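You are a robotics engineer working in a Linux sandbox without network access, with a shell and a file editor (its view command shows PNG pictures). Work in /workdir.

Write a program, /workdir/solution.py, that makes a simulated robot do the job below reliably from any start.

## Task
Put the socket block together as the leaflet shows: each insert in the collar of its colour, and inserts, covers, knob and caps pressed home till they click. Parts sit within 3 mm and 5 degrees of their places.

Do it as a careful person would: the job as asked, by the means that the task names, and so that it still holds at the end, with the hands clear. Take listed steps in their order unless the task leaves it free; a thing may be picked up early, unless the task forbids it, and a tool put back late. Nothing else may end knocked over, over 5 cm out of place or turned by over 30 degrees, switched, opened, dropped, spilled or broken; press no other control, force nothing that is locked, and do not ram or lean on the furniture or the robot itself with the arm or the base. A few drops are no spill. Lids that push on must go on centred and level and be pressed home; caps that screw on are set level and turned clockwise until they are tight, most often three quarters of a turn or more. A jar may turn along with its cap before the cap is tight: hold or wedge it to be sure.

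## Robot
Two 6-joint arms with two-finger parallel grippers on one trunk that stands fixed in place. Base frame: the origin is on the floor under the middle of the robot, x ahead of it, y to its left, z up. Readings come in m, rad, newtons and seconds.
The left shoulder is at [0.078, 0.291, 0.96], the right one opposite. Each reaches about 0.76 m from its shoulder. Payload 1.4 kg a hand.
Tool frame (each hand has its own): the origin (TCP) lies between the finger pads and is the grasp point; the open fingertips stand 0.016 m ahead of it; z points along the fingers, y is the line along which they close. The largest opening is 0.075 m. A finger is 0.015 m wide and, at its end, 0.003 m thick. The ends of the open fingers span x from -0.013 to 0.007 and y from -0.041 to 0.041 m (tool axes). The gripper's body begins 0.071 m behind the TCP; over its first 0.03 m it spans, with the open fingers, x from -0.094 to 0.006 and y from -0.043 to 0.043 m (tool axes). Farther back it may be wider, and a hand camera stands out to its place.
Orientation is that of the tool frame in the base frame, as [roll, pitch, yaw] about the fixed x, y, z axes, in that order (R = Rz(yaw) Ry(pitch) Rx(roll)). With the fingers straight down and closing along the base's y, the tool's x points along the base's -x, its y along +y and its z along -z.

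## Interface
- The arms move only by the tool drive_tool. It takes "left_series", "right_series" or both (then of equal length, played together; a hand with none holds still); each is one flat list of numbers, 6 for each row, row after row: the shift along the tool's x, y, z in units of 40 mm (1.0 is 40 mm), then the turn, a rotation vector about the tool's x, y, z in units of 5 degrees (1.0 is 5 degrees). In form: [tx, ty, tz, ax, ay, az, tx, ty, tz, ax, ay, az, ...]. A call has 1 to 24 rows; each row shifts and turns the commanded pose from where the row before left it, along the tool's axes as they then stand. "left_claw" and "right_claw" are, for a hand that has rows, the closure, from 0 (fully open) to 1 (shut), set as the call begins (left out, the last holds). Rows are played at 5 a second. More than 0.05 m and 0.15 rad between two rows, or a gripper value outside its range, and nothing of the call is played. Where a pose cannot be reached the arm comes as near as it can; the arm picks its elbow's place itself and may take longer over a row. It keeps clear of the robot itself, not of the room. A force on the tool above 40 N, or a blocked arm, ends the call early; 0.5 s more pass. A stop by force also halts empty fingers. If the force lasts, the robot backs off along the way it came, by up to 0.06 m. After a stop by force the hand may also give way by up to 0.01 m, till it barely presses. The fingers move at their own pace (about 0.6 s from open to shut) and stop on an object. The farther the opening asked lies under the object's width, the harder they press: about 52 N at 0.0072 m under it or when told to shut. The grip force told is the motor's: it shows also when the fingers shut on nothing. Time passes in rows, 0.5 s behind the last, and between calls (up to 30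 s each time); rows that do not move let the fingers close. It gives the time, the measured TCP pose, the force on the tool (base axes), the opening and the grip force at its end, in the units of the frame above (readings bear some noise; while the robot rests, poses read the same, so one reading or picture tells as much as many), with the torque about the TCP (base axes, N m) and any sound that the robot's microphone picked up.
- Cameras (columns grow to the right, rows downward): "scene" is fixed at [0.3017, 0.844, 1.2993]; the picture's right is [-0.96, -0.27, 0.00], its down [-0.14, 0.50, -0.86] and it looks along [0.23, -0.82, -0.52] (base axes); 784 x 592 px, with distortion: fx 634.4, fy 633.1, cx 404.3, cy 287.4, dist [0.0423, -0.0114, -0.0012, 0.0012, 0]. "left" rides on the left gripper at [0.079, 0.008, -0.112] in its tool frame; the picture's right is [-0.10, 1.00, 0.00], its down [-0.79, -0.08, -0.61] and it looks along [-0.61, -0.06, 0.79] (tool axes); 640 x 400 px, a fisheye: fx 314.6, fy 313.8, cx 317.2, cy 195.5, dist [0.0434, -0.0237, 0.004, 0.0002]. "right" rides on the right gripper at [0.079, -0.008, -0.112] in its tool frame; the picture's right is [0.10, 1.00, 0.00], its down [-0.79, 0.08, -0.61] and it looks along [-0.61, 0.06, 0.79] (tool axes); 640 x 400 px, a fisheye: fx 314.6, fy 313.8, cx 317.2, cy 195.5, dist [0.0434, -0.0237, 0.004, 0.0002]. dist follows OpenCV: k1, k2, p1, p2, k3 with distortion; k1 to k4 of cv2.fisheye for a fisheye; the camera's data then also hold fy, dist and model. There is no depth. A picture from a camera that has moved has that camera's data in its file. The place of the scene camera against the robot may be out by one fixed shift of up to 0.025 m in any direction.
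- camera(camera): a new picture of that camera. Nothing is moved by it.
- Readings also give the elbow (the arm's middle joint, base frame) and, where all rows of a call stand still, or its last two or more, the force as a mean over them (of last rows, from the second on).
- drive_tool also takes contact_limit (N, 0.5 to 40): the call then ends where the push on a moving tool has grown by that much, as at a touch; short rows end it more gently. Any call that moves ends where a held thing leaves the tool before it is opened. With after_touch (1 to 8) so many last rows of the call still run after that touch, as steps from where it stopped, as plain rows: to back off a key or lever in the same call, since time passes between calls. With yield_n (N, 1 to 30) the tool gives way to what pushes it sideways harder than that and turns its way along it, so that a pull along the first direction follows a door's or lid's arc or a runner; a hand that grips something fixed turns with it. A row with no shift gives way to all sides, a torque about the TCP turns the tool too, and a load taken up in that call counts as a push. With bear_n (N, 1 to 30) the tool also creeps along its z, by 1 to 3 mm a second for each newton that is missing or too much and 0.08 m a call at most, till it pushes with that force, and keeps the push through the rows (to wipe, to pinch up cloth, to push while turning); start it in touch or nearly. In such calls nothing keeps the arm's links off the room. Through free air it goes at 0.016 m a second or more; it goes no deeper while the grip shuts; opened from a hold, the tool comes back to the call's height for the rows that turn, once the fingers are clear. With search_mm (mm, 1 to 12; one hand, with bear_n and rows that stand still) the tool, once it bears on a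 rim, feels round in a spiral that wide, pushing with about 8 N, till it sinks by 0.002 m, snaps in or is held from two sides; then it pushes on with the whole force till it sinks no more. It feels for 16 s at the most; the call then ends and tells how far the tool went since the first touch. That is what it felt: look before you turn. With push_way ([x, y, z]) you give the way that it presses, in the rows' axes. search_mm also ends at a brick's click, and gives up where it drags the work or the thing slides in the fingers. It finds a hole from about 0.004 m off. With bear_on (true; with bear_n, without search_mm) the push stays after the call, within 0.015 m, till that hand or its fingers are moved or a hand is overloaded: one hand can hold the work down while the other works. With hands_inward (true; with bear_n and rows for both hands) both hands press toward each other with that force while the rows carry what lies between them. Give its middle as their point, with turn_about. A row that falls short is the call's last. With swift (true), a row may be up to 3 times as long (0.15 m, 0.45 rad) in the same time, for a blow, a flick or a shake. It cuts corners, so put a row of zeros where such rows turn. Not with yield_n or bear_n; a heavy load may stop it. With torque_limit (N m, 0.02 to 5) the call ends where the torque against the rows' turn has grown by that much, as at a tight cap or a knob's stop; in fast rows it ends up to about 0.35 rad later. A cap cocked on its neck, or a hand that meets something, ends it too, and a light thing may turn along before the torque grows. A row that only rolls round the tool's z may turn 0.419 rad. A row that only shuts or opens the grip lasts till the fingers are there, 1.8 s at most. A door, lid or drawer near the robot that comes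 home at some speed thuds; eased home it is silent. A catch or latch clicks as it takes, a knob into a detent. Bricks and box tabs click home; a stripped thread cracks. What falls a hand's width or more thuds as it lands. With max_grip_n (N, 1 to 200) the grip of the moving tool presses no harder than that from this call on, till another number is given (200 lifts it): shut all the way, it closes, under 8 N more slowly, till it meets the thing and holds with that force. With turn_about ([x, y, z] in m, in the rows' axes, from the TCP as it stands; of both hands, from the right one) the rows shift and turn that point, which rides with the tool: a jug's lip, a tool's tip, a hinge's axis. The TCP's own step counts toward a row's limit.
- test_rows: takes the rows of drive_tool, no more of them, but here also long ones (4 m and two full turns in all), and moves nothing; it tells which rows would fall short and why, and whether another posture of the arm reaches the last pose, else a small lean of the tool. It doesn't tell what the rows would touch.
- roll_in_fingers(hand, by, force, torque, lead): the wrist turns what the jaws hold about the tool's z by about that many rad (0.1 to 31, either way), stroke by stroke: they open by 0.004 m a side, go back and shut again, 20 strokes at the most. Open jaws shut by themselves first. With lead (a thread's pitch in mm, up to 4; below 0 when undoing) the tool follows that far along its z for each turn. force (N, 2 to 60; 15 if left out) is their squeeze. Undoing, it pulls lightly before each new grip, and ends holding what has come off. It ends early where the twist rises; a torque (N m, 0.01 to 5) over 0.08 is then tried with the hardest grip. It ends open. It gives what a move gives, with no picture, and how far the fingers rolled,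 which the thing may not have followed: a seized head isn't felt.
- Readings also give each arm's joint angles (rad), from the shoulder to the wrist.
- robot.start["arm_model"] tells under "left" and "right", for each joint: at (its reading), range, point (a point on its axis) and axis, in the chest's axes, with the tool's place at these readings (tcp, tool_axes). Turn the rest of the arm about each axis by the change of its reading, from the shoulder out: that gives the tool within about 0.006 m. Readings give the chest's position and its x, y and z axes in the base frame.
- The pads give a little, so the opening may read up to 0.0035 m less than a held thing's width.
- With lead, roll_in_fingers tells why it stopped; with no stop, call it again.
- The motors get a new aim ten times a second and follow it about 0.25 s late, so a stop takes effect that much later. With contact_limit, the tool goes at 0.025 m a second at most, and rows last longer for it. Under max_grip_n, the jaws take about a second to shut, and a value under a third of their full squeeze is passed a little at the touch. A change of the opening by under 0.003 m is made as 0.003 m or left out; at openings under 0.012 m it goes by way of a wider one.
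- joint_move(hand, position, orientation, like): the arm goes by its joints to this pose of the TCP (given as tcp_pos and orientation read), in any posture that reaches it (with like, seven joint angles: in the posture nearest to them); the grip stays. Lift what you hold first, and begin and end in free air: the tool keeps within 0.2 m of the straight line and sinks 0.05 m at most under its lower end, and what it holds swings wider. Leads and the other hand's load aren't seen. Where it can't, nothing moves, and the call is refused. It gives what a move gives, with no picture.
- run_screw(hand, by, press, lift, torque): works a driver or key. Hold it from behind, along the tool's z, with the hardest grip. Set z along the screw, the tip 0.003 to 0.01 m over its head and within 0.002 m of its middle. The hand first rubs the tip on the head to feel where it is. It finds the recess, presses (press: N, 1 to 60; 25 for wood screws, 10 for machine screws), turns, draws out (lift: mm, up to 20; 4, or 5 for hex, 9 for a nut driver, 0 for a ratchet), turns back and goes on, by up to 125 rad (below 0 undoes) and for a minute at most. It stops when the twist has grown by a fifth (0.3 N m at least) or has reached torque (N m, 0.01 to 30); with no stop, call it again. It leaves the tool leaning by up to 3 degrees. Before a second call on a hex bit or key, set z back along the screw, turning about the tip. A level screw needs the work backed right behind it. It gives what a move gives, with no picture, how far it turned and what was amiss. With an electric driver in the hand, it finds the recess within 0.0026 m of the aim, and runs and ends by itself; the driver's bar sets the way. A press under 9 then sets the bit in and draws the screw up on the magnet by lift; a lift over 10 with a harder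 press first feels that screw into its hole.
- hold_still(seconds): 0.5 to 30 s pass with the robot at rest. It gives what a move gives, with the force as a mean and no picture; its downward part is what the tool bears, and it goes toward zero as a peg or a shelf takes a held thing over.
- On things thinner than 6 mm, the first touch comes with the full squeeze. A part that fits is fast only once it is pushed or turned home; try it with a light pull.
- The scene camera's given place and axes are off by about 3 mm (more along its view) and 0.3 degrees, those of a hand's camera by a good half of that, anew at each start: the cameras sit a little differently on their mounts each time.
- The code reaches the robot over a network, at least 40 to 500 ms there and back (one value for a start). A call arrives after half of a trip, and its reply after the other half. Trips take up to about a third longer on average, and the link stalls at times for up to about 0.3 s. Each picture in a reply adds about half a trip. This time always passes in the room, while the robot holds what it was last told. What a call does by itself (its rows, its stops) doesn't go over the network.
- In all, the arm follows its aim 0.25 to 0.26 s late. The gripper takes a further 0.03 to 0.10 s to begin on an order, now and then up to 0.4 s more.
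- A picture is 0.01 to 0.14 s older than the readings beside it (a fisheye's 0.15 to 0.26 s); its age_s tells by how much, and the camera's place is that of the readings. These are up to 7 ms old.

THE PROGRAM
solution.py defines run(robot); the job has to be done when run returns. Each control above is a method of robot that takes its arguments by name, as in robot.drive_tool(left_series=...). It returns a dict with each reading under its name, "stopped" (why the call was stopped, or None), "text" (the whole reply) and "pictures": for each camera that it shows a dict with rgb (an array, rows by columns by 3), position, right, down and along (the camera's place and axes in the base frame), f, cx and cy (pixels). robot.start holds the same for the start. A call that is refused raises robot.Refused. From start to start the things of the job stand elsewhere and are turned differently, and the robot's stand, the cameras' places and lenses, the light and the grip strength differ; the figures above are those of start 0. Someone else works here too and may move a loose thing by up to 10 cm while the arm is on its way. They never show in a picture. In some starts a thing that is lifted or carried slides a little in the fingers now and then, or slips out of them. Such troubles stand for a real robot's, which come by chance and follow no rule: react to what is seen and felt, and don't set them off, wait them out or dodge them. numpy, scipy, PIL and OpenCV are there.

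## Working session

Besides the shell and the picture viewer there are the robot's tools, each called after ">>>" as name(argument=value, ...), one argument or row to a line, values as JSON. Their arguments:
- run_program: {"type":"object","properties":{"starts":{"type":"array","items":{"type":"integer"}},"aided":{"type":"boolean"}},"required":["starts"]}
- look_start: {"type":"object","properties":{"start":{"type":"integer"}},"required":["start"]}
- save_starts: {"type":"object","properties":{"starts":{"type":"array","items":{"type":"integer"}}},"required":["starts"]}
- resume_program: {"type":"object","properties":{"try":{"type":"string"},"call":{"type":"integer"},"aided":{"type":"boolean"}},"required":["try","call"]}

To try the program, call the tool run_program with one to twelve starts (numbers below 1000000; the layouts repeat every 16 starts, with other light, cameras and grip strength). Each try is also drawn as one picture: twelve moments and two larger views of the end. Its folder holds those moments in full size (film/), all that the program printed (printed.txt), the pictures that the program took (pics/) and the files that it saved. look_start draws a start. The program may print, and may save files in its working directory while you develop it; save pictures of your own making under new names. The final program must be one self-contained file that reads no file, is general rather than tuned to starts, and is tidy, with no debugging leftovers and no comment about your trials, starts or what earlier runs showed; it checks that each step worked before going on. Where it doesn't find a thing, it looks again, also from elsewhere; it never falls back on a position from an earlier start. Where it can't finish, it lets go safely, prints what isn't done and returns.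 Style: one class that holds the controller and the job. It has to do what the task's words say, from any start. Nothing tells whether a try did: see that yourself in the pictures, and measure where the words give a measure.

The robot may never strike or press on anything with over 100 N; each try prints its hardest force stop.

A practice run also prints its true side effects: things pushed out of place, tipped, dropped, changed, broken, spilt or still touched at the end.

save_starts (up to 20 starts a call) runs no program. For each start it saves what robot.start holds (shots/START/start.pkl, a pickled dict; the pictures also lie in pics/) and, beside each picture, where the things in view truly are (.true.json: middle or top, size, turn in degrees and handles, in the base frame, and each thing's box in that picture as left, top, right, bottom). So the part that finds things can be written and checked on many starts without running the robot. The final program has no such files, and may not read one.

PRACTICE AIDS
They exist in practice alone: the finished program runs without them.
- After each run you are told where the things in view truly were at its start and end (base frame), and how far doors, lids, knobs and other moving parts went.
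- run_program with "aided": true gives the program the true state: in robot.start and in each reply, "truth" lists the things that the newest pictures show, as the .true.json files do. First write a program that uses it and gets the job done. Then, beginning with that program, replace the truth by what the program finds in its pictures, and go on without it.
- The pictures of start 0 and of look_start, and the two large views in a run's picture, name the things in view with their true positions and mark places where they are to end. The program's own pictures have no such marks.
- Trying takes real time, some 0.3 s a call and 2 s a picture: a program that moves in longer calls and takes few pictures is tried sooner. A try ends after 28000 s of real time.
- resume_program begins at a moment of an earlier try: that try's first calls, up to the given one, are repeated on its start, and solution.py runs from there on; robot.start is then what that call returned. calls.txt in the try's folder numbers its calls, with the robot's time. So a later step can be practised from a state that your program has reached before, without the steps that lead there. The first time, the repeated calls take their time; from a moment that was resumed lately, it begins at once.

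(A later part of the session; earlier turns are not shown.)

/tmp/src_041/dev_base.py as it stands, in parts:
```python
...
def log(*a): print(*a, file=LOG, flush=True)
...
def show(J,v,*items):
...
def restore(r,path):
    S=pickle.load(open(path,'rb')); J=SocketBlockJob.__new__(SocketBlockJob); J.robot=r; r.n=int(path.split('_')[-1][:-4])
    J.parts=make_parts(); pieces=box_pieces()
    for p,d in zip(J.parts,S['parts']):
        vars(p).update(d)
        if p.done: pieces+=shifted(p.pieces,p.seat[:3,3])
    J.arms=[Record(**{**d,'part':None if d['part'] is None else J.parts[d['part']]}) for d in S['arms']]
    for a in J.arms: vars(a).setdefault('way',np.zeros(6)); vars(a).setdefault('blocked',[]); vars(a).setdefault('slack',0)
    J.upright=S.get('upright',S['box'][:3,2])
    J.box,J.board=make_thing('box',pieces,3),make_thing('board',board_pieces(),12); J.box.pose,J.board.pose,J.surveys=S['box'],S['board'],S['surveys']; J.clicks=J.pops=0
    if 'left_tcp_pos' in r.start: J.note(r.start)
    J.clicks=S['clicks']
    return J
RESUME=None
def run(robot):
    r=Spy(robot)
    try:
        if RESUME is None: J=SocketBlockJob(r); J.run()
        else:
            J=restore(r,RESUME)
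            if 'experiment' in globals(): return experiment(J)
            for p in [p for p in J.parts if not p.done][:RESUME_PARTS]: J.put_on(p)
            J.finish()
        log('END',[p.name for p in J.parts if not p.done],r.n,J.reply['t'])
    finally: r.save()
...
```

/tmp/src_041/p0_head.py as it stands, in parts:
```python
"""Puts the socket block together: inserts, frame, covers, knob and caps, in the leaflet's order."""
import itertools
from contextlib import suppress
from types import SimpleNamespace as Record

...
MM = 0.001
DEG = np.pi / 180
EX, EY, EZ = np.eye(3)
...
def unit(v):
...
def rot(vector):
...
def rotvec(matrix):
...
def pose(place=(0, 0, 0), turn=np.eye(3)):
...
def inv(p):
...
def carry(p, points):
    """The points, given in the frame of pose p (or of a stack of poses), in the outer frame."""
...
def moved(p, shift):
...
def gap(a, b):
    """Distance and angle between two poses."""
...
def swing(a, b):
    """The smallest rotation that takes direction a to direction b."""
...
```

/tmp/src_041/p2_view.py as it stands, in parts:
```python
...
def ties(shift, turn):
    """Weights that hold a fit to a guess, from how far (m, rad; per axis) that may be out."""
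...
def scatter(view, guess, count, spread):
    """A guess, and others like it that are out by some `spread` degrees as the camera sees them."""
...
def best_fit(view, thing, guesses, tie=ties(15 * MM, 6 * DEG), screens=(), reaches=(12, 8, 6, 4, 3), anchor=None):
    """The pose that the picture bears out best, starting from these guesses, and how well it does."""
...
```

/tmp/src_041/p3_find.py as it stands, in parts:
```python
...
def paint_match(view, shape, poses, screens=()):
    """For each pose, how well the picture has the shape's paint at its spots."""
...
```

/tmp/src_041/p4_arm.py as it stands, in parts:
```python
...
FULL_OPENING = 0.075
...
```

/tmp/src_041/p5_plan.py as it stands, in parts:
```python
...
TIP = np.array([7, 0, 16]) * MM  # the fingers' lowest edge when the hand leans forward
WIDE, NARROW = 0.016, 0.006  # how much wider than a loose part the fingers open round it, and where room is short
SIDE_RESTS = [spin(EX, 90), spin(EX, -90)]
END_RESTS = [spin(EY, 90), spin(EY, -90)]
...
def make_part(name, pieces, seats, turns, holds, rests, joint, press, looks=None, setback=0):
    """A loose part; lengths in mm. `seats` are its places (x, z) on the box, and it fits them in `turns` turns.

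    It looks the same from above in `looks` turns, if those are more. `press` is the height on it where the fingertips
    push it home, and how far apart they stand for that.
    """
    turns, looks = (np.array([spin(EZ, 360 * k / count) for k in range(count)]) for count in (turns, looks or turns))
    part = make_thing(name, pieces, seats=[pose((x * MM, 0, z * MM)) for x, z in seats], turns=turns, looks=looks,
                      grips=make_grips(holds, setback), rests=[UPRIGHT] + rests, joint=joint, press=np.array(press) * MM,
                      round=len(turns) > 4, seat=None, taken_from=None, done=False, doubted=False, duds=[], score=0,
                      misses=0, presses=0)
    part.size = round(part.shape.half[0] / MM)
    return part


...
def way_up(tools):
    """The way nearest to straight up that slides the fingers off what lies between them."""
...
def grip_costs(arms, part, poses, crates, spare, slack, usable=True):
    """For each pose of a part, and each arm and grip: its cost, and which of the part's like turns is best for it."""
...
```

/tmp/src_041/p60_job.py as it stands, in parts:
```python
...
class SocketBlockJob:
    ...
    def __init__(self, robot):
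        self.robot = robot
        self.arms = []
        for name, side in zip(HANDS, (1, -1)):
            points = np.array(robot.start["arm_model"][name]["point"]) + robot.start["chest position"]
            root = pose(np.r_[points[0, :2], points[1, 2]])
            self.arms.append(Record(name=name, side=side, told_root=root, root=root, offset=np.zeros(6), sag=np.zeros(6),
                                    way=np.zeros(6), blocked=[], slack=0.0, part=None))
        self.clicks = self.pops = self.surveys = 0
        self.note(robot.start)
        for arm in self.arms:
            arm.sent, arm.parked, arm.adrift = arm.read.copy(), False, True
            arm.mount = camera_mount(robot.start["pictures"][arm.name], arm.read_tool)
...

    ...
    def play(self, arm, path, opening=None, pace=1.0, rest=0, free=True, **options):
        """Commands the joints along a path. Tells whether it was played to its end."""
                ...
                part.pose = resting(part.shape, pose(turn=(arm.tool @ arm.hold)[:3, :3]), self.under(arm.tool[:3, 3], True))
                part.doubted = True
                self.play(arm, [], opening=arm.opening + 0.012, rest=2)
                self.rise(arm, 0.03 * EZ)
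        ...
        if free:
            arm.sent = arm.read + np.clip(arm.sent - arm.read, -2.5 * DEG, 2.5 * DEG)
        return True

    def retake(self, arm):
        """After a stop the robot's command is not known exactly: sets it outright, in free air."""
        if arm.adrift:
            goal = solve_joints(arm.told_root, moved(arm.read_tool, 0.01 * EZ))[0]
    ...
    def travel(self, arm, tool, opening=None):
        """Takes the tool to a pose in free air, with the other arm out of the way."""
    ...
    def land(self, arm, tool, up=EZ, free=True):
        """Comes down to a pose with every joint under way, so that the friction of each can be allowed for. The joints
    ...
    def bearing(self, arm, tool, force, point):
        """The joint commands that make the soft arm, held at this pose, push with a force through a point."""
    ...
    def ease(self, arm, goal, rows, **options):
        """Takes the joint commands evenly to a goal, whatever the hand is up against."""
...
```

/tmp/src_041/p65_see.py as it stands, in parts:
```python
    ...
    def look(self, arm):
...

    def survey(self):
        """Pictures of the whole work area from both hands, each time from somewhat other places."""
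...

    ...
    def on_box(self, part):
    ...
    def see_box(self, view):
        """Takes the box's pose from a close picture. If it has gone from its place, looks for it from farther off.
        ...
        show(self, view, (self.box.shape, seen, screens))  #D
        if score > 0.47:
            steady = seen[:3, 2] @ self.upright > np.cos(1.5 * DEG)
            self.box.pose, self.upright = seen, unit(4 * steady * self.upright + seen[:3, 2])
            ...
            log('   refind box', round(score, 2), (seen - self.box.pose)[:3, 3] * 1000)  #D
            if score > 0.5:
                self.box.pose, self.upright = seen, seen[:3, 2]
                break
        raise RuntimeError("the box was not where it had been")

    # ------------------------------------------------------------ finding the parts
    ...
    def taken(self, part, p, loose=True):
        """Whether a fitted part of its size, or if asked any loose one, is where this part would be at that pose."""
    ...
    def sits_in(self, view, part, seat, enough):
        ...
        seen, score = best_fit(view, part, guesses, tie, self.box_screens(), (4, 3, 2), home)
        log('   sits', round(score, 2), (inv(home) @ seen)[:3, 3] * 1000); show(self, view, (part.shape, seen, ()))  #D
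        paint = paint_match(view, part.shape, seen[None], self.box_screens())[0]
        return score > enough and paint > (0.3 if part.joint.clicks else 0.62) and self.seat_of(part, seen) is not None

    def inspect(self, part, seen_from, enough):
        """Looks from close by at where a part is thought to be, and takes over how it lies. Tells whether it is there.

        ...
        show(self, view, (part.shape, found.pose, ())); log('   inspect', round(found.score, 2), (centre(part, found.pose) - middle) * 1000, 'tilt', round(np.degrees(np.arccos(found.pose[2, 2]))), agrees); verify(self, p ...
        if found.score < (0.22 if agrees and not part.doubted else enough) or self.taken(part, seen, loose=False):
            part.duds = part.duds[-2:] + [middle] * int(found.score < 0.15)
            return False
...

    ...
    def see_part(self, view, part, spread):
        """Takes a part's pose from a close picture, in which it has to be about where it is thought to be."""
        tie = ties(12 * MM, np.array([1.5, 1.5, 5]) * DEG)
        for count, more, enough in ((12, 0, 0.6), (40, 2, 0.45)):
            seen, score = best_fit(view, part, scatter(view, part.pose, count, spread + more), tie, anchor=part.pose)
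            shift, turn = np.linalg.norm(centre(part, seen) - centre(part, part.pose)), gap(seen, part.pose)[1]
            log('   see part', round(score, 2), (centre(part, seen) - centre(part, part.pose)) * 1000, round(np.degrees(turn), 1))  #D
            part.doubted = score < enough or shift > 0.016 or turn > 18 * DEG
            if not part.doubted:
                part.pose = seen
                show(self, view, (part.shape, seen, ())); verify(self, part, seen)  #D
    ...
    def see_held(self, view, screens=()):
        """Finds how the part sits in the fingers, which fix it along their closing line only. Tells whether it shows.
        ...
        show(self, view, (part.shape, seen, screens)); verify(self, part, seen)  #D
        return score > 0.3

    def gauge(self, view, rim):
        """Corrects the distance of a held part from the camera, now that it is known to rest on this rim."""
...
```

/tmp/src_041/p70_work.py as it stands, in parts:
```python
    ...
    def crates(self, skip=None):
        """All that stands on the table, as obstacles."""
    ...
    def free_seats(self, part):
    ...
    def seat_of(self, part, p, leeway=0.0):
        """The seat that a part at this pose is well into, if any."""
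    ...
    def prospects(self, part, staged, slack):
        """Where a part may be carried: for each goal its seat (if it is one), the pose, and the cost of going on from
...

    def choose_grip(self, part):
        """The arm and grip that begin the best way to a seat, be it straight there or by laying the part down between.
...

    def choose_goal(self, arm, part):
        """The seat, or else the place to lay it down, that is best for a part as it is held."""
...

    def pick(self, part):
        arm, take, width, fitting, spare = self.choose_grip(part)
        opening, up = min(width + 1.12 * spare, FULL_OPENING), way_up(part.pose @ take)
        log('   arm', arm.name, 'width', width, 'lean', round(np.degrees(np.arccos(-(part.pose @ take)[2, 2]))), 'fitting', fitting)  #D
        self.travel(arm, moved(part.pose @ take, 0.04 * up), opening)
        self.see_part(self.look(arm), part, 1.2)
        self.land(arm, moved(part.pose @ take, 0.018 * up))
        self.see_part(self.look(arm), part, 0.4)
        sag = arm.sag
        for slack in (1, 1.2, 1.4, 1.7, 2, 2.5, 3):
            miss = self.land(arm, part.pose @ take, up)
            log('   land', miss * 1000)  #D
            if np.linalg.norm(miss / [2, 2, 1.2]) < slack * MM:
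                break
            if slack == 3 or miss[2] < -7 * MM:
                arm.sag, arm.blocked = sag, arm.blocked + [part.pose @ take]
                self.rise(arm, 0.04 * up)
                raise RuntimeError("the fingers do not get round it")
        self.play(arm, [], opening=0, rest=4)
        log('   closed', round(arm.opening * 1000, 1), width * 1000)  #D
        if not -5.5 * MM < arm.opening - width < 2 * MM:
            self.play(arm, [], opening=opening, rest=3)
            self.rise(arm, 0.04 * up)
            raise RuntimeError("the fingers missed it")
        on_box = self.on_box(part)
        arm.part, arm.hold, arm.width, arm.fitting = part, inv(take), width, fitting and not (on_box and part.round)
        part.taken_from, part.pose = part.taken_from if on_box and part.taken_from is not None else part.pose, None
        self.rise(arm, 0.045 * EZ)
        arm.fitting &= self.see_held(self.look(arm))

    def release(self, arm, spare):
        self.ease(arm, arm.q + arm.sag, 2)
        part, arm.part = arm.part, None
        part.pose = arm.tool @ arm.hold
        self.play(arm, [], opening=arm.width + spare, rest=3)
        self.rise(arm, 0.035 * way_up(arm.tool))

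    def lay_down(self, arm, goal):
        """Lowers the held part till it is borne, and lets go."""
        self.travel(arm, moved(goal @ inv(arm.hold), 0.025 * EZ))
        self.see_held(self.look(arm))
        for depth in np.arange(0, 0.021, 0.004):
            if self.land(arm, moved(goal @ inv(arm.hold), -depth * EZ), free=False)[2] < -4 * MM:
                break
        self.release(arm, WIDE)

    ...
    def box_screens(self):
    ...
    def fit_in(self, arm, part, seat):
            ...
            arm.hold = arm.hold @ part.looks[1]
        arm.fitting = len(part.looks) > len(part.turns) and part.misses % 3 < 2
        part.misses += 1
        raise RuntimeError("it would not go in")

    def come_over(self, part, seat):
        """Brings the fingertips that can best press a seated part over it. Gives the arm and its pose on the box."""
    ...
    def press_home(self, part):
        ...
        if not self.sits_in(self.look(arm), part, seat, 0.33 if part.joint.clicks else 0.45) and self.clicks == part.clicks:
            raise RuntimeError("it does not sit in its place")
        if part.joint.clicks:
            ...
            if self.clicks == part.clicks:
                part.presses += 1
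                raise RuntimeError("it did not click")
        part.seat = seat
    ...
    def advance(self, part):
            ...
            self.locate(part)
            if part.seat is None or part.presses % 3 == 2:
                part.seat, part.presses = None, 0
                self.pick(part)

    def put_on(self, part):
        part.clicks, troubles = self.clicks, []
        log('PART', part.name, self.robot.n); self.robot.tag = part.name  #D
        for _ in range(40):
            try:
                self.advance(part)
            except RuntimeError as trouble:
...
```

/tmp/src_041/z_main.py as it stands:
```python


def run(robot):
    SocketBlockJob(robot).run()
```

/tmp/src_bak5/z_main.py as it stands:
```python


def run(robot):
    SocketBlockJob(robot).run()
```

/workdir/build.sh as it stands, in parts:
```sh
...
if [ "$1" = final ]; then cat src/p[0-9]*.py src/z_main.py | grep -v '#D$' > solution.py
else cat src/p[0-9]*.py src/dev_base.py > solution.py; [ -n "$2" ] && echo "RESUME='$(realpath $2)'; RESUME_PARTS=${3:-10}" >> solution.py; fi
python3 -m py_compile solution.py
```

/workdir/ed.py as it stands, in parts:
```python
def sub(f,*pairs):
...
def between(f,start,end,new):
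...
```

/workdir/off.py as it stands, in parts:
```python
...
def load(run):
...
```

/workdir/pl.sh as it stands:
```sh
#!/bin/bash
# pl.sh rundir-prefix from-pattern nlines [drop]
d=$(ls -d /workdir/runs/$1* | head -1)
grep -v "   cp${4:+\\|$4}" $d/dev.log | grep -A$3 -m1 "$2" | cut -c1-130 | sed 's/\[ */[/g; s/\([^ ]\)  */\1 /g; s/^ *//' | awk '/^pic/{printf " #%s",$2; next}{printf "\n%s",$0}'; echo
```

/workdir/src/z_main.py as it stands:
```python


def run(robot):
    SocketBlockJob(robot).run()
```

```bash
cd /workdir && cat > t50.py <<'E'
import glob,re,numpy as np,collections
D=collections.defaultdict(list)
for f in sorted(glob.glob('runs/03[2-9]_*/dev.log')+glob.glob('runs/04*/dev.log')):
    L=[l.strip() for l in open(f)]; pn=None; run=f.split('/')[1]; low=collections.defaultdict(lambda:9); dirty=False; prev=''
    for i,t in enumerate(L):
        if t.startswith('PART'): pn=t[5:].rsplit(' ',1)[0]; dirty=False
        if t.startswith(('INJECT','TROUBLE it slip')): dirty=True
        if dirty: continue
        key=None
        if t.startswith('see part') and L[i+1].startswith('pic'): key='part'
        if t.startswith('see held'): key='held0' if L[i-1].startswith('closed') or L[i-2].startswith('closed') else 'held'
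        if t.startswith('see box'): key='box'
        if t.startswith('sits'): key='sits'
        if t.startswith('inspect') and t.endswith('True'): key='inspect'
        if key: low[key,pn]=min(low[key,pn],float(re.findall(r'-?\d+\.\d+',t)[0]))
    for k,v in low.items(): D[k].append((v,run))
for k in sorted(D):
    a=sorted(D[k]); print(k,len(a),'med %.2f'%np.median([x for x,_ in a]),' '.join('%.2f(%s)'%(x,r[1:3]+'_'+r[9:]) for x,r in a[:4]))
E
python3 t50.py; ./pl.sh 042_start93 "INJECT drop" 12; ./pl.sh 042_start87 "TROUBLE it was not" 12
```

```text
('box', 'cap') 32 med 0.61 0.37(33_32) 0.45(37_51) 0.50(32_3) 0.57(32_11)
('box', 'frame') 37 med 0.61 0.30(37_55) 0.40(32_3) 0.41(40_67) 0.44(37_51)
('box', 'knob') 24 med 0.69 0.22(32_1) 0.55(32_11) 0.56(32_3) 0.61(37_51)
('box', 'socket cover') 32 med 0.64 0.47(42_85) 0.52(33_37) 0.57(33_42) 0.58(32_3)
('box', 'socket insert') 33 med 0.82 0.68(37_49) 0.75(32_1) 0.75(32_3) 0.77(32_11)
('box', 'switch cover') 29 med 0.64 0.50(37_51) 0.52(40_67) 0.54(32_4) 0.56(33_37)
('box', 'switch insert') 36 med 0.82 0.52(37_51) 0.54(40_67) 0.73(32_11) 0.76(37_52)
('box', 'timer cover') 30 med 0.61 0.31(32_3) 0.36(37_51) 0.43(32_11) 0.53(40_67)
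('box', 'timer insert') 37 med 0.76 0.37(32_3) 0.43(40_67) 0.46(37_51) 0.64(32_1)
('held', 'cap') 33 med 0.40 0.27(33_42) 0.29(37_51) 0.32(37_58) 0.33(37_48)
('held', 'frame') 36 med 0.78 0.41(37_51) 0.57(32_3) 0.62(32_1) 0.65(32_11)
('held', 'knob') 24 med 0.72 0.64(33_42) 0.66(37_51) 0.66(42_84) 0.69(37_54)
('held', 'socket cover') 34 med 0.73 0.52(40_67) 0.63(37_51) 0.64(33_42) 0.65(32_3)
('held', 'socket insert') 36 med 0.65 0.38(37_59) 0.40(40_62) 0.40(42_94) 0.41(32_11)
('held', 'switch cover') 29 med 0.69 0.51(37_50) 0.58(32_11) 0.58(32_3) 0.60(37_51)
('held', 'switch insert') 36 med 0.76 0.53(42_85) 0.61(33_37) 0.63(37_53) 0.66(37_50)
('held', 'timer cover') 33 med 0.66 0.43(32_1) 0.47(32_11) 0.48(37_59) 0.50(37_49)
('held', 'timer insert') 38 med 0.76 0.65(42_93) 0.66(33_45) 0.67(32_3) 0.69(32_1)
('held0', 'cap') 34 med 0.50 0.34(37_50) 0.35(37_51) 0.38(40_71) 0.39(37_49)
('held0', 'frame') 45 med 0.77 0.64(32_3) 0.65(37_55) 0.65(40_71) 0.66(33_42)
('held0', 'knob') 35 med 0.76 0.49(32_1) 0.53(42_86) 0.57(37_49) 0.62(32_3)
('held0', 'socket cover') 40 med 0.80 0.61(40_71) 0.66(40_69) 0.70(42_85) 0.71(33_37)
('held0', 'socket insert') 47 med 0.65 0.24(40_63) 0.44(40_65) 0.45(33_47) 0.48(40_66)
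('held0', 'switch cover') 40 med 0.76 0.59(32_11) 0.61(42_91) 0.68(33_32) 0.68(37_59)
('held0', 'switch insert') 45 med 0.79 0.67(37_49) 0.68(32_1) 0.68(42_88) 0.69(32_3)
('held0', 'timer cover') 38 med 0.68 0.40(32_1) 0.45(32_11) 0.48(33_41) 0.52(37_49)
('held0', 'timer insert') 45 med 0.79 0.69(37_49) 0.69(37_55) 0.71(32_1) 0.72(33_42)
('inspect', 'cap') 23 med 0.63 0.33(40_71) 0.36(42_84) 0.40(37_50) 0.41(40_68)
('inspect', 'frame') 35 med 0.74 0.17(38_55) 0.49(37_55) 0.54(37_59) 0.60(40_71)
('inspect', 'knob') 22 med 0.82 0.55(37_54) 0.55(42_91) 0.77(40_61) 0.78(37_51)
('inspect', 'socket cover') 29 med 0.80 0.60(42_92) 0.62(40_66) 0.63(40_71) 0.64(37_50)
('inspect', 'socket insert') 35 med 0.48 0.25(40_62) 0.26(40_65) 0.26(42_94) 0.31(42_90)
('inspect', 'switch cover') 28 med 0.64 0.51(42_92) 0.53(37_50) 0.53(37_56) 0.53(40_60)
('inspect', 'switch insert') 31 med 0.72 0.56(42_93) 0.62(37_48) 0.62(37_50) 0.62(42_88)
('inspect', 'timer cover') 26 med 0.65 0.51(40_65) 0.51(42_92) 0.53(40_60) 0.53(40_67)
('inspect', 'timer insert') 31 med 0.74 0.59(42_91) 0.63(42_93) 0.66(37_50) 0.67(37_59)
('part', 'cap') 34 med 0.69 0.40(33_42) 0.45(35_42) 0.56(37_49) 0.60(32_1)
('part', 'frame') 47 med 0.82 0.74(33_37) 0.75(32_1) 0.75(32_11) 0.75(37_59)
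('part', 'knob') 35 med 0.83 0.34(37_54) 0.61(32_1) 0.76(37_51) 0.78(37_48)
('part', 'socket cover') 41 med 0.88 0.20(33_45) 0.37(33_47) 0.75(33_37) 0.75(37_50)
('part', 'socket insert') 48 med 0.66 0.38(42_95) 0.45(40_63) 0.49(42_90) 0.50(33_47)
('part', 'switch cover') 40 med 0.79 0.19(32_11) 0.60(42_91) 0.69(37_59) 0.74(40_63)
('part', 'switch insert') 45 med 0.79 0.61(32_11) 0.62(32_3) 0.63(37_51) 0.66(37_59)
('part', 'timer cover') 38 med 0.76 0.47(32_1) 0.59(32_3) 0.60(33_41) 0.61(40_67)
('part', 'timer insert') 45 med 0.83 0.33(42_90) 0.65(37_51) 0.66(32_3) 0.68(32_1)
('sits', 'cap') 32 med 0.75 0.17(33_42) 0.18(33_45) 0.19(35_42) 0.22(36_45)
('sits', 'frame') 37 med 0.82 0.29(38_55) 0.48(37_55) 0.55(39_55) 0.78(32_4)
('sits', 'knob') 24 med 0.81 0.75(37_59) 0.76(32_11) 0.77(37_49) 0.78(37_53)
('sits', 'socket cover') 32 med 0.82 0.58(33_42) 0.58(40_65) 0.75(37_48) 0.78(32_4)
('sits', 'socket insert') 33 med 0.65 0.52(32_3) 0.55(37_58) 0.56(42_85) 0.57(32_1)
('sits', 'switch cover') 29 med 0.65 0.51(42_90) 0.57(33_42) 0.57(37_59) 0.57(42_92)
('sits', 'switch insert') 36 med 0.66 0.50(42_85) 0.53(33_37) 0.55(40_69) 0.57(37_51)
('sits', 'timer cover') 29 med 0.72 0.36(32_1) 0.55(32_11) 0.56(32_3) 0.60(37_49)
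('sits', 'timer insert') 37 med 0.70 0.54(32_1) 0.54(33_44) 0.59(42_92) 0.61(42_85)

INJECT drop [-2.3 15.8 28.8]
TROUBLE it slipped out of the fingers 152
see box 0.45 [4.2 -1.6 0.4] [-0.5 0.2 -0.7]
wide [99.2 98.2 99.8] 0.45 [4.2 -1.6 0.4] [-0.5 0.2 -0.7] #154
refind box 0.56 [2.2 -2.8 0.6]
TROUBLE the box was not where it had been 156
see box 0.46 [1.8 1.4 -0.1] [-0.1 0.3 0.1]
wide [101.9 101.9 102.6] 0.46 [1.8 1.4 -0.1] [-0.1 0.3 0.1] #158
refind box 0.56 [-0.1 0.1 -0.0]
TROUBLE the box was not where it had been 160
see box 0.44 [1.9 0.8 -0.1] [-0.2 0.3 0.0]

TROUBLE it was not where it had been 225 #227
inspect 0.75 [2.0 2.7 0.8] tilt 16 True
truth [2.9 -2.6 2.6] tilt 16 16 yaw 0
plan frame 1.67 1.67 1.99 0.016 0
arm left width 0.018000000000000002 lean 29 fitting True
see part 0.52 [-2.8 2.8 3.2] 2.2
see part 0.52 [-2.8 2.8 3.2] 2.2 #229
truth [1.4 -5.3 2.6] tilt 14 16 yaw 0
see part 0.28 [6.0 4.2 -2.3] 2.2
see part 0.32 [-1.8 -4.4 11.2] 4.1 #231
```

```bash
cd /workdir && grep -n 'doubted\|misses\|presses\|blocked' src/*.py | cut -c1-150; cat > /tmp/e.py <<'E'
from ed import *
sub('p0_head.py','import itertools\n','import itertools\nfrom collections import Counter\n')
sub('p60_job.py','''        self.clicks = self.pops = self.surveys = 0
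''','''        self.clicks = self.pops = self.surveys = 0
        self.failed = Counter()  # how often each check or step has failed with the part that is being put on
''',
'''                part.doubted = True
''','''                self.failed["grip"] += 1
''')
sub('p5_plan.py','''done=False, doubted=False, duds=[], score=0,
                      misses=0, presses=0)''','''done=False, duds=[], score=0)''')
sub('p65_see.py',
'''    def survey(self):''','''    def allowance(self, check):
        """How much less a picture has to show for a check that has failed before: the light may be poor."""
        return 0.05 * min(self.failed[check], 4)

    def survey(self):''',
'''        if score > 0.47:
            steady''','''        if score > 0.47 - self.allowance("box"):
            steady''',
'''            if score > 0.5:
                self.box.pose, self.upright = seen, seen[:3, 2]
''','''            if score > 0.5 - self.allowance("lost box") / 2:
                self.failed["box"] += gap(seen, self.box.pose)[0] < 8 * MM
                self.box.pose, self.upright = seen, seen[:3, 2]
''',
'''                break
        raise RuntimeError("the box was not''','''                break
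        else:
            self.failed["lost box"] += 1
        raise RuntimeError("the box was not''',
'''        paint = paint_match(view, part.shape, seen[None], self.box_screens())[0]
        return score > enough and paint > (0.3 if part.joint.clicks else 0.62) and self.seat_of(part, seen) is not None
''','''        paint = paint_match(view, part.shape, seen[None], self.box_screens())[0]
        margin = min(score - enough, (paint - (0.3 if part.joint.clicks else 0.62)) / 1.5)
        return margin > -self.allowance("seat") and self.seat_of(part, seen) is not None
''',
'''        if found.score < (0.22 if agrees and not part.doubted else enough) or self.taken(part, seen, loose=False):
''','''        doubted = self.failed["grip"] or self.failed["part"] % 2
        if found.score < (0.22 if agrees and not doubted else enough) or self.taken(part, seen, loose=False):
''',
'''        """Takes a part's pose from a close picture, in which it has to be about where it is thought to be."""
        tie = ties(12 * MM, np.array([1.5, 1.5, 5]) * DEG)
        for count, more, enough in ((12, 0, 0.6), (40, 2, 0.45)):
            seen, score = best_fit(view, part, scatter(view, part.pose, count, spread + more), tie, anchor=part.pose)
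''','''        """Takes a part's pose from a close picture. Tells whether it shows about where it is thought to be."""
        tie, screens = ties(12 * MM, np.array([1.5, 1.5, 5]) * DEG), self.box_screens()
        for count, more, enough in ((12, 0, 0.6), (40, 2, 0.45 - self.allowance("part"))):
            guesses = scatter(view, part.pose, count, spread + more)
            seen, score = best_fit(view, part, guesses, tie, screens, anchor=part.pose)
''',
'''            part.doubted = score < enough or shift > 0.016 or turn > 18 * DEG
            if not part.doubted:
''','''            if score > enough and shift < 0.016 and turn < 18 * DEG:
''',
'''                return
        show(self, view, (part.shape, seen, ()))  #D
        raise RuntimeError("it was not where it had been")
''','''                return True
        show(self, view, (part.shape, seen, ()))  #D
        self.failed["part"] += 1
        return False
''',
'''        return score > 0.3

''','''        shows = score > 0.3 - self.allowance("held") / 2
        self.failed["held"] += not shows
        return shows

''')
between('p70_work.py','    def choose_grip(','    def choose_goal(','''    def choose_grip(self, part, attempts):
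        """The arm and grip that begin the best way to a seat, be it straight there or by laying the part down between.

        Takes the first of the attempts that has one. Each tells whether the part may be laid down, how much wider the
        fingers open, by how much the room may fall short, and how much higher than usual they take hold.
        """
        for staged, spare, slack, higher in attempts:
            aim = moved(part.pose, higher * EZ)
            take, turns = grip_costs(self.arms, part, [aim], self.crates(part), spare, slack)
            costs = take[0] + self.prospects(part, staged, slack)[1]
            way = costs.argmin()
            if costs[way] < (99 if staged else 1.8):
                log('plan', part.name, round(take.min(), 2), round(take[0, way], 2), round(costs[way], 2), spare, slack, higher)  #D
                a, g = divmod(way, len(part.grips.tool))
                return Record(arm=self.arms[a], tool=inv(part.pose) @ aim @ part.turns[turns[0, way]] @ part.grips.tool[g],
                              width=part.grips.width[g], fitting=part.grips.fitting[g] and not higher, spare=spare, slack=slack)
        return None

''')
between('p70_work.py','    def pick(','    def release(','''    def pick(self, part):
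        """Takes hold of a part and lifts it; or, if it lies on the box with no room round it, nudges it first."""
        grip = self.choose_grip(part, ROOMY_GRIPS)
        if not grip and self.on_box(part) and part.pose[2, 2] > 0.9 and self.failed["nudge"] < 3:
            return self.nudge(part)
        grip = grip or self.choose_grip(part, TIGHT_GRIPS)
        if not grip:
            raise RuntimeError("no grip takes it to its place")
        arm, opening, up = grip.arm, min(grip.width + 1.12 * grip.spare, FULL_OPENING), way_up(part.pose @ grip.tool)
        arm.slack = grip.slack
        log('   arm', arm.name, 'width', grip.width, 'lean', round(np.degrees(np.arccos(min(1, -(part.pose @ grip.tool)[2, 2])))), 'fitting', grip.fitting)  #D
        self.travel(arm, moved(part.pose @ grip.tool, 0.04 * up), opening)
        try:
            self.close_in(arm, part, grip, up)
        except RuntimeError:
            arm.blocked.append(part.pose @ grip.tool)
            self.play(arm, [], opening=opening, rest=3)
            self.rise(arm, 0.03 * up)
            raise
        on_box, self.failed["grip"] = self.on_box(part), 0
        arm.part, arm.hold, arm.width = part, inv(grip.tool), grip.width
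        part.taken_from, part.pose = part.taken_from if on_box and part.taken_from is not None else part.pose, None
        arm.fitting = grip.fitting and not (on_box and part.round)
        self.rise(arm, 0.045 * EZ)
        arm.fitting &= self.see_held(self.look(arm))

    def close_in(self, arm, part, grip, up):
        """Brings the fingers down round a part, by sight, and shuts them on it."""
        there = self.see_part(self.look(arm), part, 1.2)
        if there:
            self.land(arm, moved(part.pose @ grip.tool, 0.018 * up))
        if not there or not self.see_part(self.look(arm), part, 0.4):
            raise RuntimeError("it was not where it had been")
        sag = arm.sag
        for slack in (1, 1.2, 1.4, 1.7, 2, 2.5, 3):
            miss = self.land(arm, part.pose @ grip.tool, up)
            log('   land', miss * 1000)  #D
            if np.linalg.norm(miss / [2, 2, 1.2]) < slack * MM:
                break
            if slack == 3 or miss[2] < -7 * MM:
                arm.sag = sag
                raise RuntimeError("the fingers do not get round it")
        self.play(arm, [], opening=0, rest=4)
        log('   closed', round(arm.opening * 1000, 1), grip.width * 1000)  #D
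        if not -5.5 * MM < arm.opening - grip.width < 2 * MM:
            self.failed["grip"] += 1
            raise RuntimeError("the fingers missed it")

    def touch_down(self, arm, tool):
        """Lowers the hand through this pose till it, or what it holds, is borne."""
        for depth in np.arange(0, 0.021, 0.004):
            if self.land(arm, moved(tool, -depth * EZ), free=False)[2] < -4 * MM:
                break

    def nudge(self, part):
        """Drags a part that lies on the box toward its seat, with the fingertips on top of it."""
        def level():
            local = inv(self.box.pose) @ part.pose
            return pose(local[:3, 3], swing(local[:3, 2], EZ) @ local[:3, :3])

        self.failed["nudge"] += 1
        arm, way = self.come_over(part, level())
        hold, view = inv(level()) @ way, self.look(arm)
        self.see_box(view)
        if not self.see_part(view, part, 1.2):
            raise RuntimeError("it was not where it had been")
        start = level()
        goal = min((seat @ turn for seat in self.free_seats(part) for turn in part.looks), key=lambda p: sum(gap(p, start)))
        goal[2, 3] = start[2, 3]
        self.touch_down(arm, self.box.pose @ start @ hold)
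        rise = (arm.tool - self.box.pose @ start @ hold)[2, 3] * EZ
        start, goal = (moved(self.box.pose @ p @ hold, rise) for p in (start, goal))
        tips, pull = carry(np.array([start, goal]), TIP[None])[:, 0], 3 * unit((goal - start)[:3, 3])
        log('   nudge', (goal - start)[:3, 3] * 1000, rise * 1000, np.degrees(rotvec(goal @ inv(start))))  #D
        self.ease(arm, self.bearing(arm, start, -7 * EZ, tips[0]), 3)
        self.ease(arm, self.bearing(arm, goal, pull - 7 * EZ, tips[1]), 12)
        log('      left', (goal - arm.tool)[:3, 3] * 1000)  #D
        self.play(arm, [self.bearing(arm, goal, 4 * rot(EZ * k * np.pi / 4) @ EX - 7 * EZ, tips[1]) for k in range(16)], free=False)
        log('      left', (goal - arm.tool)[:3, 3] * 1000)  #D
        part.pose = arm.tool @ inv(hold)
        self.ease(arm, arm.q + arm.sag, 2)
        self.rise(arm, 0.035 * EZ)

''')
sub('p70_work.py','''        for depth in np.arange(0, 0.021, 0.004):
            if self.land(arm, moved(goal @ inv(arm.hold), -depth * EZ), free=False)[2] < -4 * MM:
                break
        self.release(arm, WIDE)''','''        self.touch_down(arm, goal @ inv(arm.hold))
        self.release(arm, WIDE)''',
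'''part.misses % 3 < 2
        part.misses += 1
''','''self.failed["fit"] % 3 < 2
        self.failed["fit"] += 1
''',
'''            raise RuntimeError("it does not sit in its place")''','''            self.failed["seat"] += 1
            arm.blocked.append(self.box.pose @ way)
            raise RuntimeError("it does not sit in its place")''',
'''                part.presses += 1
''','''                self.failed["click"] += 1
''',
'''            if part.seat is None or part.presses % 3 == 2:
                part.seat, part.presses = None, 0
''','''            if part.seat is None or self.failed["click"] > 1:
                part.seat, self.failed["click"] = None, 0
''',
'''        part.clicks, troubles = self.clicks, []
''','''        part.clicks, troubles = self.clicks, []
        self.failed.clear()
        for arm in self.arms:
            arm.blocked.clear()
''')
sub('p5_plan.py','''SIDE_RESTS = ''','''ROOMY_GRIPS = [(False, WIDE, 0, 0), (True, WIDE, 0, 0), (True, NARROW, 0, 0)]
TIGHT_GRIPS = [(True, NARROW, slack * MM, higher * MM) for slack, higher in ((2, 0), (2, 4), (4, 0), (4, 4), (4, 8), (7, 8))]
SIDE_RESTS = ''')
sub('dev_base.py',"J.upright=S.get","J.failed=Counter(); J.upright=S.get")
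E
PYTHONPATH=. python3 /tmp/e.py; ./build.sh final; python3 lint.py;  grep -n 'choose_grip' t*.py | head -3
```

```text
src/dev_base.py:40:    keep=('pose','seat','taken_from','done','misses','presses','clicks','doubted','duds','score')
src/dev_base.py:50:    for a in J.arms: vars(a).setdefault('way',np.zeros(6)); vars(a).setdefault('blocked',[]); vars(a).setdefault('slack',0)
src/p5_plan.py:43:                      round=len(turns) > 4, seat=None, taken_from=None, done=False, doubted=False, duds=[], score=0,
src/p5_plan.py:44:                      misses=0, presses=0)
src/p5_plan.py:104:        for blocked in arm.blocked:
src/p5_plan.py:105:            cost += 3 * np.exp(-np.sum(((tools[k] - blocked) / [0.6, 0.6, 0.6, 0.03]) ** 2, axis=(1, 2)))
src/p60_job.py:20:                                    way=np.zeros(6), blocked=[], slack=0.0, part=None))
src/p60_job.py:70:                part.doubted = True
src/p65_see.py:264:        if found.score < (0.22 if agrees and not part.doubted else enough) or self.taken(part, seen, loose=False):
src/p65_see.py:311:            part.doubted = score < enough or shift > 0.016 or turn > 18 * DEG
src/p65_see.py:312:            if not part.doubted:
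src/p70_work.py:112:                arm.sag, arm.blocked = sag, arm.blocked + [part.pose @ take]
src/p70_work.py:210:        arm.fitting = len(part.looks) > len(part.turns) and part.misses % 3 < 2
src/p70_work.py:211:        part.misses += 1
src/p70_work.py:230:        """Checks that the part sits in its seat, and presses it till it clicks."""
src/p70_work.py:238:                part.presses += 1
src/p70_work.py:243:        """If a catch has been heard to spring, presses the parts that lie open again till as many have clicked."""
src/p70_work.py:295:            if part.seat is None or part.presses % 3 == 2:
src/p70_work.py:296:                part.seat, part.presses = None, 0
unused globals {'run'}
unused methods ['__init__']
unused fields set()
t34.py:12:                arm,take,w,fit_=J.choose_grip(p); a=180-tl(p.pose@take); arm.hold=inv(take); arm.fitting=fit_; arm.opening=arm.width=w; p.taken_from=p.pose; p.pose=None
```

```bash
cd /workdir && cat > /tmp/e.py <<'E'
from ed import *
sub('p65_see.py','''        doubted = self.failed["grip"] or self.failed["part"] % 2
        if found.score < (0.22 if agrees and not doubted else enough) or self.taken(part, seen, loose=False):
''','''        if found.score < (0.22 if agrees and not self.failed["grip"] else enough) or self.taken(part, seen, loose=False):
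''')
sub('p70_work.py','''            self.failed["grip"] += 1
            raise RuntimeError("the fingers missed it")''','''            raise RuntimeError("the fingers missed it")''',
'''            arm.blocked.append(part.pose @ grip.tool)
''','''            self.failed["grip"] += 1
            arm.blocked.append(part.pose @ grip.tool)
''',
'''self.on_box(part) and part.pose[2, 2] > 0.9 and self''','''self.on_box(part) and not part.round and part.pose[2, 2] > 0.9 and self''')
sub('dev_base.py','''            J=restore(r,RESUME)
''','''            def far(f): return sum(np.linalg.norm(a['read_tool'][:3,3]-r.start[a['name']+'_tcp_pos']) for a in pickle.load(open(f,'rb'))['arms'])
            f=min(RESUME.split(),key=far); log('RESUME',f,far(f)); J=restore(r,f)
''',
'''    J.clicks=S['clicks']
''','''    J.clicks=S['clicks']
    for p in J.parts: vars(p).setdefault('duds',[])
''')
E
PYTHONPATH=. python3 /tmp/e.py
cat > rs.sh <<'E'
#!/bin/bash
# rs.sh nparts run:call run:call ...
cd /workdir; ./build.sh dev; n=$1; shift; L=""
for a in "$@"; do f=/workdir/runs/${a%:*}/cp_${a#*:}.pkl; ls $f >/dev/null; L="$L $f"; done
echo "RESUME='$L'; RESUME_PARTS=$n" >> solution.py
E
chmod +x rs.sh; ./rs.sh 1 042_start88:429 042_start89:464 042_start94:193 042_start85:233 042_start87:225 042_start93:156 042_start95:34; tail -1 solution.py
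```

```text
RESUME=' /workdir/runs/042_start88/cp_429.pkl /workdir/runs/042_start89/cp_464.pkl /workdir/runs/042_start94/cp_193.pkl /workdir/runs/042_start85/cp_233.pkl /workdir/runs/042_start87/cp_225.pkl /workdir/runs/042_start93/cp_156.pkl /workdir/runs/042_start95/cp_34.pkl'; RESUME_PARTS=1
```

>>> resume_program(
  try="042_start94",
  call=193,
  aided=true,
)

```text
start 94: the program ran to its end; ended at 375 s after 30 calls; force stops 0; side effects: none; picture: runs/043_start94/film.png
truly, at the start (base frame, m): wall box middle [0.566, 0.128, 0.777], turned -97.0 degrees; cover frame middle [0.532, 0.357, 0.765], turned -7.0 degrees; switch insert middle [0.49, 0.239, 0.773], turned -97.0 degrees; socket insert middle [0.598, -0.08, 0.773], turned 40.0 degrees; timer insert middle [0.369, 0.07, 0.773], turned -151.0 degrees; switch cover middle [0.357, 0.173, 0.76], turned -177.0 degrees; socket cover middle [0.378, 0.271, 0.762], turned -89.0 degrees; timer cover middle [0.446, -0.003, 0.764], turned -30.0 degrees; timer knob middle [0.393, -0.072, 0.76], turned 45.0 degrees; blanking cap middle [0.46, -0.111, 0.751], turned -67.0 degrees; blanking cap middle [0.45, 0.127, 0.763], turned 152.0 degrees; brown parts board middle [0.494, 0.153, 0.751], turned -97.0 degrees; tart middle [0.566, 0.483, 0.754], turned 147.0 degrees
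truly, at the end (base frame, m): wall box middle [0.565, 0.128, 0.777], turned -97.0 degrees; cover frame middle [0.566, 0.128, 0.802], turned -97.0 degrees; switch insert middle [0.574, 0.199, 0.793], turned -97.0 degrees; socket insert middle [0.565, 0.128, 0.793], turned 83.0 degrees; timer insert middle [0.556, 0.058, 0.793], turned -97.0 degrees; switch cover middle [0.357, 0.173, 0.76], turned -177.0 degrees; socket cover middle [0.378, 0.271, 0.762], turned -89.0 degrees; timer cover middle [0.446, -0.003, 0.764], turned -30.0 degrees; timer knob middle [0.393, -0.072, 0.76], turned 45.0 degrees; blanking cap middle [0.46, -0.111, 0.751], turned -67.0 degrees; blanking cap middle [0.45, 0.127, 0.763], turned 152.0 degrees; tart middle [0.566, 0.483, 0.754], turned 147.0 degrees; tart middle [0.566, 0.566, 0.754], turned 90.0 degrees; brown parts board middle [0.494, 0.153, 0.751], turned -97.0 degrees; tart middle [0.65, 0.482, 0.754], turned -99.0 degrees; baking tray middle [0.65, 0.524, 0.744], turned 90.0 degrees
truly, parts that move: pizza box left front ear turns from 90 (shut) to 0 (open) degrees: -0 at the start, -0 to -0 on the way, -0 at the end
```

>>> resume_program(
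  try="042_start88",
  call=429,
  aided=true,
)

```text
start 88: the program ran to its end; ended at 1127 s after 60 calls; force stops 0; side effects: none; picture: runs/044_start88/film.png
truly, at the start (base frame, m): wall box middle [0.572, -0.034, 0.777], turned -86.0 degrees; cover frame middle [0.496, 0.184, 0.765], turned 4.0 degrees; switch insert middle [0.462, 0.096, 0.773], turned -63.0 degrees; socket insert middle [0.582, -0.286, 0.768], turned 94.0 degrees; timer insert middle [0.426, -0.165, 0.773], turned -54.0 degrees; switch cover middle [0.445, -0.035, 0.76], turned 16.0 degrees; socket cover middle [0.394, 0.06, 0.762], turned -86.0 degrees; timer cover middle [0.421, -0.315, 0.758], turned -159.0 degrees; timer knob middle [0.368, -0.041, 0.76], turned 140.0 degrees; blanking cap middle [0.522, -0.324, 0.751], turned 39.0 degrees; brown parts board middle [0.497, -0.024, 0.751], turned -86.0 degrees
truly, at the end (base frame, m): wall box middle [0.571, -0.034, 0.777], turned -86.0 degrees; cover frame middle [0.571, -0.034, 0.802], turned 94.0 degrees; switch insert middle [0.567, 0.037, 0.792], turned -87.0 degrees; timer insert middle [0.576, -0.105, 0.793], turned -87.0 degrees; switch cover middle [0.567, 0.037, 0.814], turned 93.0 degrees; socket cover middle [0.572, -0.034, 0.817], turned 94.0 degrees; timer cover middle [0.421, -0.316, 0.758], turned -160.0 degrees; timer knob middle [0.368, -0.041, 0.76], turned 140.0 degrees; blanking cap middle [0.632, -0.229, 0.763], turned 90.0 degrees; blanking cap middle [0.522, -0.324, 0.751], turned 39.0 degrees; tart middle [0.616, 0.383, 0.754], turned 147.0 degrees
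truly, parts that move: pizza box left front ear turns from 90 (shut) to 0 (open) degrees: -0 at the start, -0 to -0 on the way, -0 at the end
```

>>> resume_program(
  try="042_start95",
  call=34,
  aided=true,
)

```text
start 95: the program ran to its end; ended at 188 s after 65 calls; force stops 0; side effects: none; picture: runs/045_start95/film.png
truly, at the start (base frame, m): wall box middle [0.584, 0.095, 0.777], turned -90.0 degrees; cover frame middle [0.522, 0.318, 0.765], turned 0.0 degrees; switch insert middle [0.483, -0.058, 0.773], turned 14.0 degrees; socket insert middle [0.447, -0.173, 0.761], turned -37.0 degrees; timer insert middle [0.495, 0.11, 0.773], turned -90.0 degrees; switch cover middle [0.361, 0.165, 0.758], turned 165.0 degrees; socket cover middle [0.507, 0.412, 0.75], turned -17.0 degrees; timer cover middle [0.446, 0.021, 0.764], turned -20.0 degrees; timer knob middle [0.319, -0.138, 0.748], turned -68.0 degrees; blanking cap middle [0.425, -0.043, 0.763], turned 0.0 degrees; blanking cap middle [0.686, -0.135, 0.751], turned 17.0 degrees; brown parts board middle [0.51, 0.11, 0.751], turned -90.0 degrees
truly, at the end (base frame, m): wall box middle [0.584, 0.095, 0.777], turned -90.0 degrees; cover frame middle [0.522, 0.318, 0.765], turned 0.0 degrees; switch insert middle [0.483, -0.058, 0.773], turned 14.0 degrees; socket insert middle [0.584, 0.095, 0.793], turned 90.0 degrees; timer insert middle [0.495, 0.11, 0.773], turned -90.0 degrees; switch cover middle [0.36, 0.165, 0.757], turned 165.0 degrees; socket cover middle [0.507, 0.412, 0.75], turned -17.0 degrees; timer cover middle [0.446, 0.021, 0.764], turned -20.0 degrees; timer knob middle [0.319, -0.138, 0.748], turned -68.0 degrees; blanking cap middle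 [0.425, -0.043, 0.763], turned 0.0 degrees; blanking cap middle [0.686, -0.135, 0.751], turned 17.0 degrees; tart middle [0.616, 0.533, 0.754], turned 147.0 degrees; tart middle [0.616, 0.616, 0.754], turned 90.0 degrees
```

```bash
cd /workdir && ls && cat rs.sh build.sh sm.sh pl.sh && wc -l src/*
```

```text
__pycache__
build.sh
core.py
dev.log
devlib.py
dims.py
ed.py
endpics.py
fake.py
held.py
lg.sh
lint.py
off.py
old_core.py
par.sh
par2.sh
par3.sh
pics
pl.sh
pv.py
pz.py
rel.py
rep.py
rs.sh
runs
shots
sm.sh
solution.py
src
st1.py
st2.py
start0
sv.py
t1.py
t10.py
t11.py
t12.py
t13.py
t14.py
t15.py
t16.py
t17.py
t18.py
t19.py
t2.py
t20.py
t21.py
t22.py
t23.py
t24.py
t25.py
t26.py
t27.py
t28.py
t29.py
t3.py
t30.py
t31.py
t32.py
t33.py
t34.py
t35.py
t36.py
t37.py
t38.py
t4.py
t40.py
t41.py
t42.py
t43.py
t44.py
t45.py
t46.py
t47.py
t48.py
t49.py
t5.py
t50.py
t6.py
t7.py
t8.py
t9.py
tools_truth.py
v
vs.py
vv.py
x1.py
x2.py
x3.py
x4.py
x5.py
xl.sh
#!/bin/bash
# rs.sh nparts run:call run:call ...
cd /workdir; ./build.sh dev; n=$1; shift; L=""
for a in "$@"; do f=/workdir/runs/${a%:*}/cp_${a#*:}.pkl; ls $f >/dev/null; L="$L $f"; done
echo "RESUME='$L'; RESUME_PARTS=$n" >> solution.py
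#!/bin/bash
# build.sh dev [checkpoint.pkl nparts] | build.sh final
cd /workdir
if [ "$1" = final ]; then cat src/p[0-9]*.py src/z_main.py | grep -v '#D$' > solution.py
else cat src/p[0-9]*.py src/dev_base.py > solution.py; [ -n "$2" ] && echo "RESUME='$(realpath $2)'; RESUME_PARTS=${3:-10}" >> solution.py; fi
python3 -m py_compile solution.py
#!/bin/bash
# summary of runs: sm.sh 025
for d in /workdir/runs/$1*; do echo "== $(basename $d): $(grep -h 'PART\|INJECT\|TROUBLE\|END\|goal stage\|stopped\|thud\|refind\|out of reach' $d/dev.log | sed 's/^PART \(..\)[a-z]* *\(.\?\)[a-z]* /\1\2@/; s/ *goal stage.*/stage/; s/TROUBLE /!/; s/INJECT \([a-z]*\).*/<\1>/; s/stopped in row [0-9]* (.* hand): //; s/^ *call //' | cut -c1-40 | tr '\n' ' ') $(cat $d/printed.txt 2>/dev/null)"; done
#!/bin/bash
# pl.sh rundir-prefix from-pattern nlines [drop]
d=$(ls -d /workdir/runs/$1* | head -1)
grep -v "   cp${4:+\\|$4}" $d/dev.log | grep -A$3 -m1 "$2" | cut -c1-130 | sed 's/\[ */[/g; s/\([^ ]\)  */\1 /g; s/^ *//' | awk '/^pic/{printf " #%s",$2; next}{printf "\n%s",$0}'; echo
     84 src/dev_base.py
      0 src/old
     66 src/p0_head.py
    114 src/p1_shape.py
     73 src/p1b_parts.py
    194 src/p2_view.py
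    176 src/p3_find.py
    157 src/p4_arm.py
    122 src/p5_plan.py
    170 src/p60_job.py
    363 src/p65_see.py
    394 src/p70_work.py
      4 src/z_main.py
   1917 totalwc: src/old: Is a directory
```

```bash
cd /workdir && ./sm.sh 043; ./sm.sh 044; ./sm.sh 045; ls -d tries/* 2>/dev/null | tail -5; tail -5 solution.py | cut -c1-300
```

```text
== 043_start94: fr@193 END ['socket cover', 'switch cover', 'ti  
== 044_start88: swc@429 END ['timer cover', 'knob', 'cap', 'cap'  
== 045_start95: soi@34 !it was not where it had been 42 stage END ['switch insert', 'timer insert', 'f  
                d=np.array([rng.uniform(-4,4),0,rng.uniform(-6,6)])*MM; a=rng.uniform(-9,9); log('INJECT slide',d*1000,round(a))
                arm.hold=pose(PAD+d,rot(EY*a*DEG))@pose(-PAD)@arm.hold
        old(J,arm,part,seat)
    SocketBlockJob.fit_in=fit_in
RESUME=' /workdir/runs/042_start88/cp_429.pkl /workdir/runs/042_start89/cp_464.pkl /workdir/runs/042_start94/cp_193.pkl /workdir/runs/042_start85/cp_233.pkl /workdir/runs/042_start87/cp_225.pkl /workdir/runs/042_start93/cp_156.pkl /workdir/runs/042_start95/cp_34.pkl'; RESUME_PARTS=1
```

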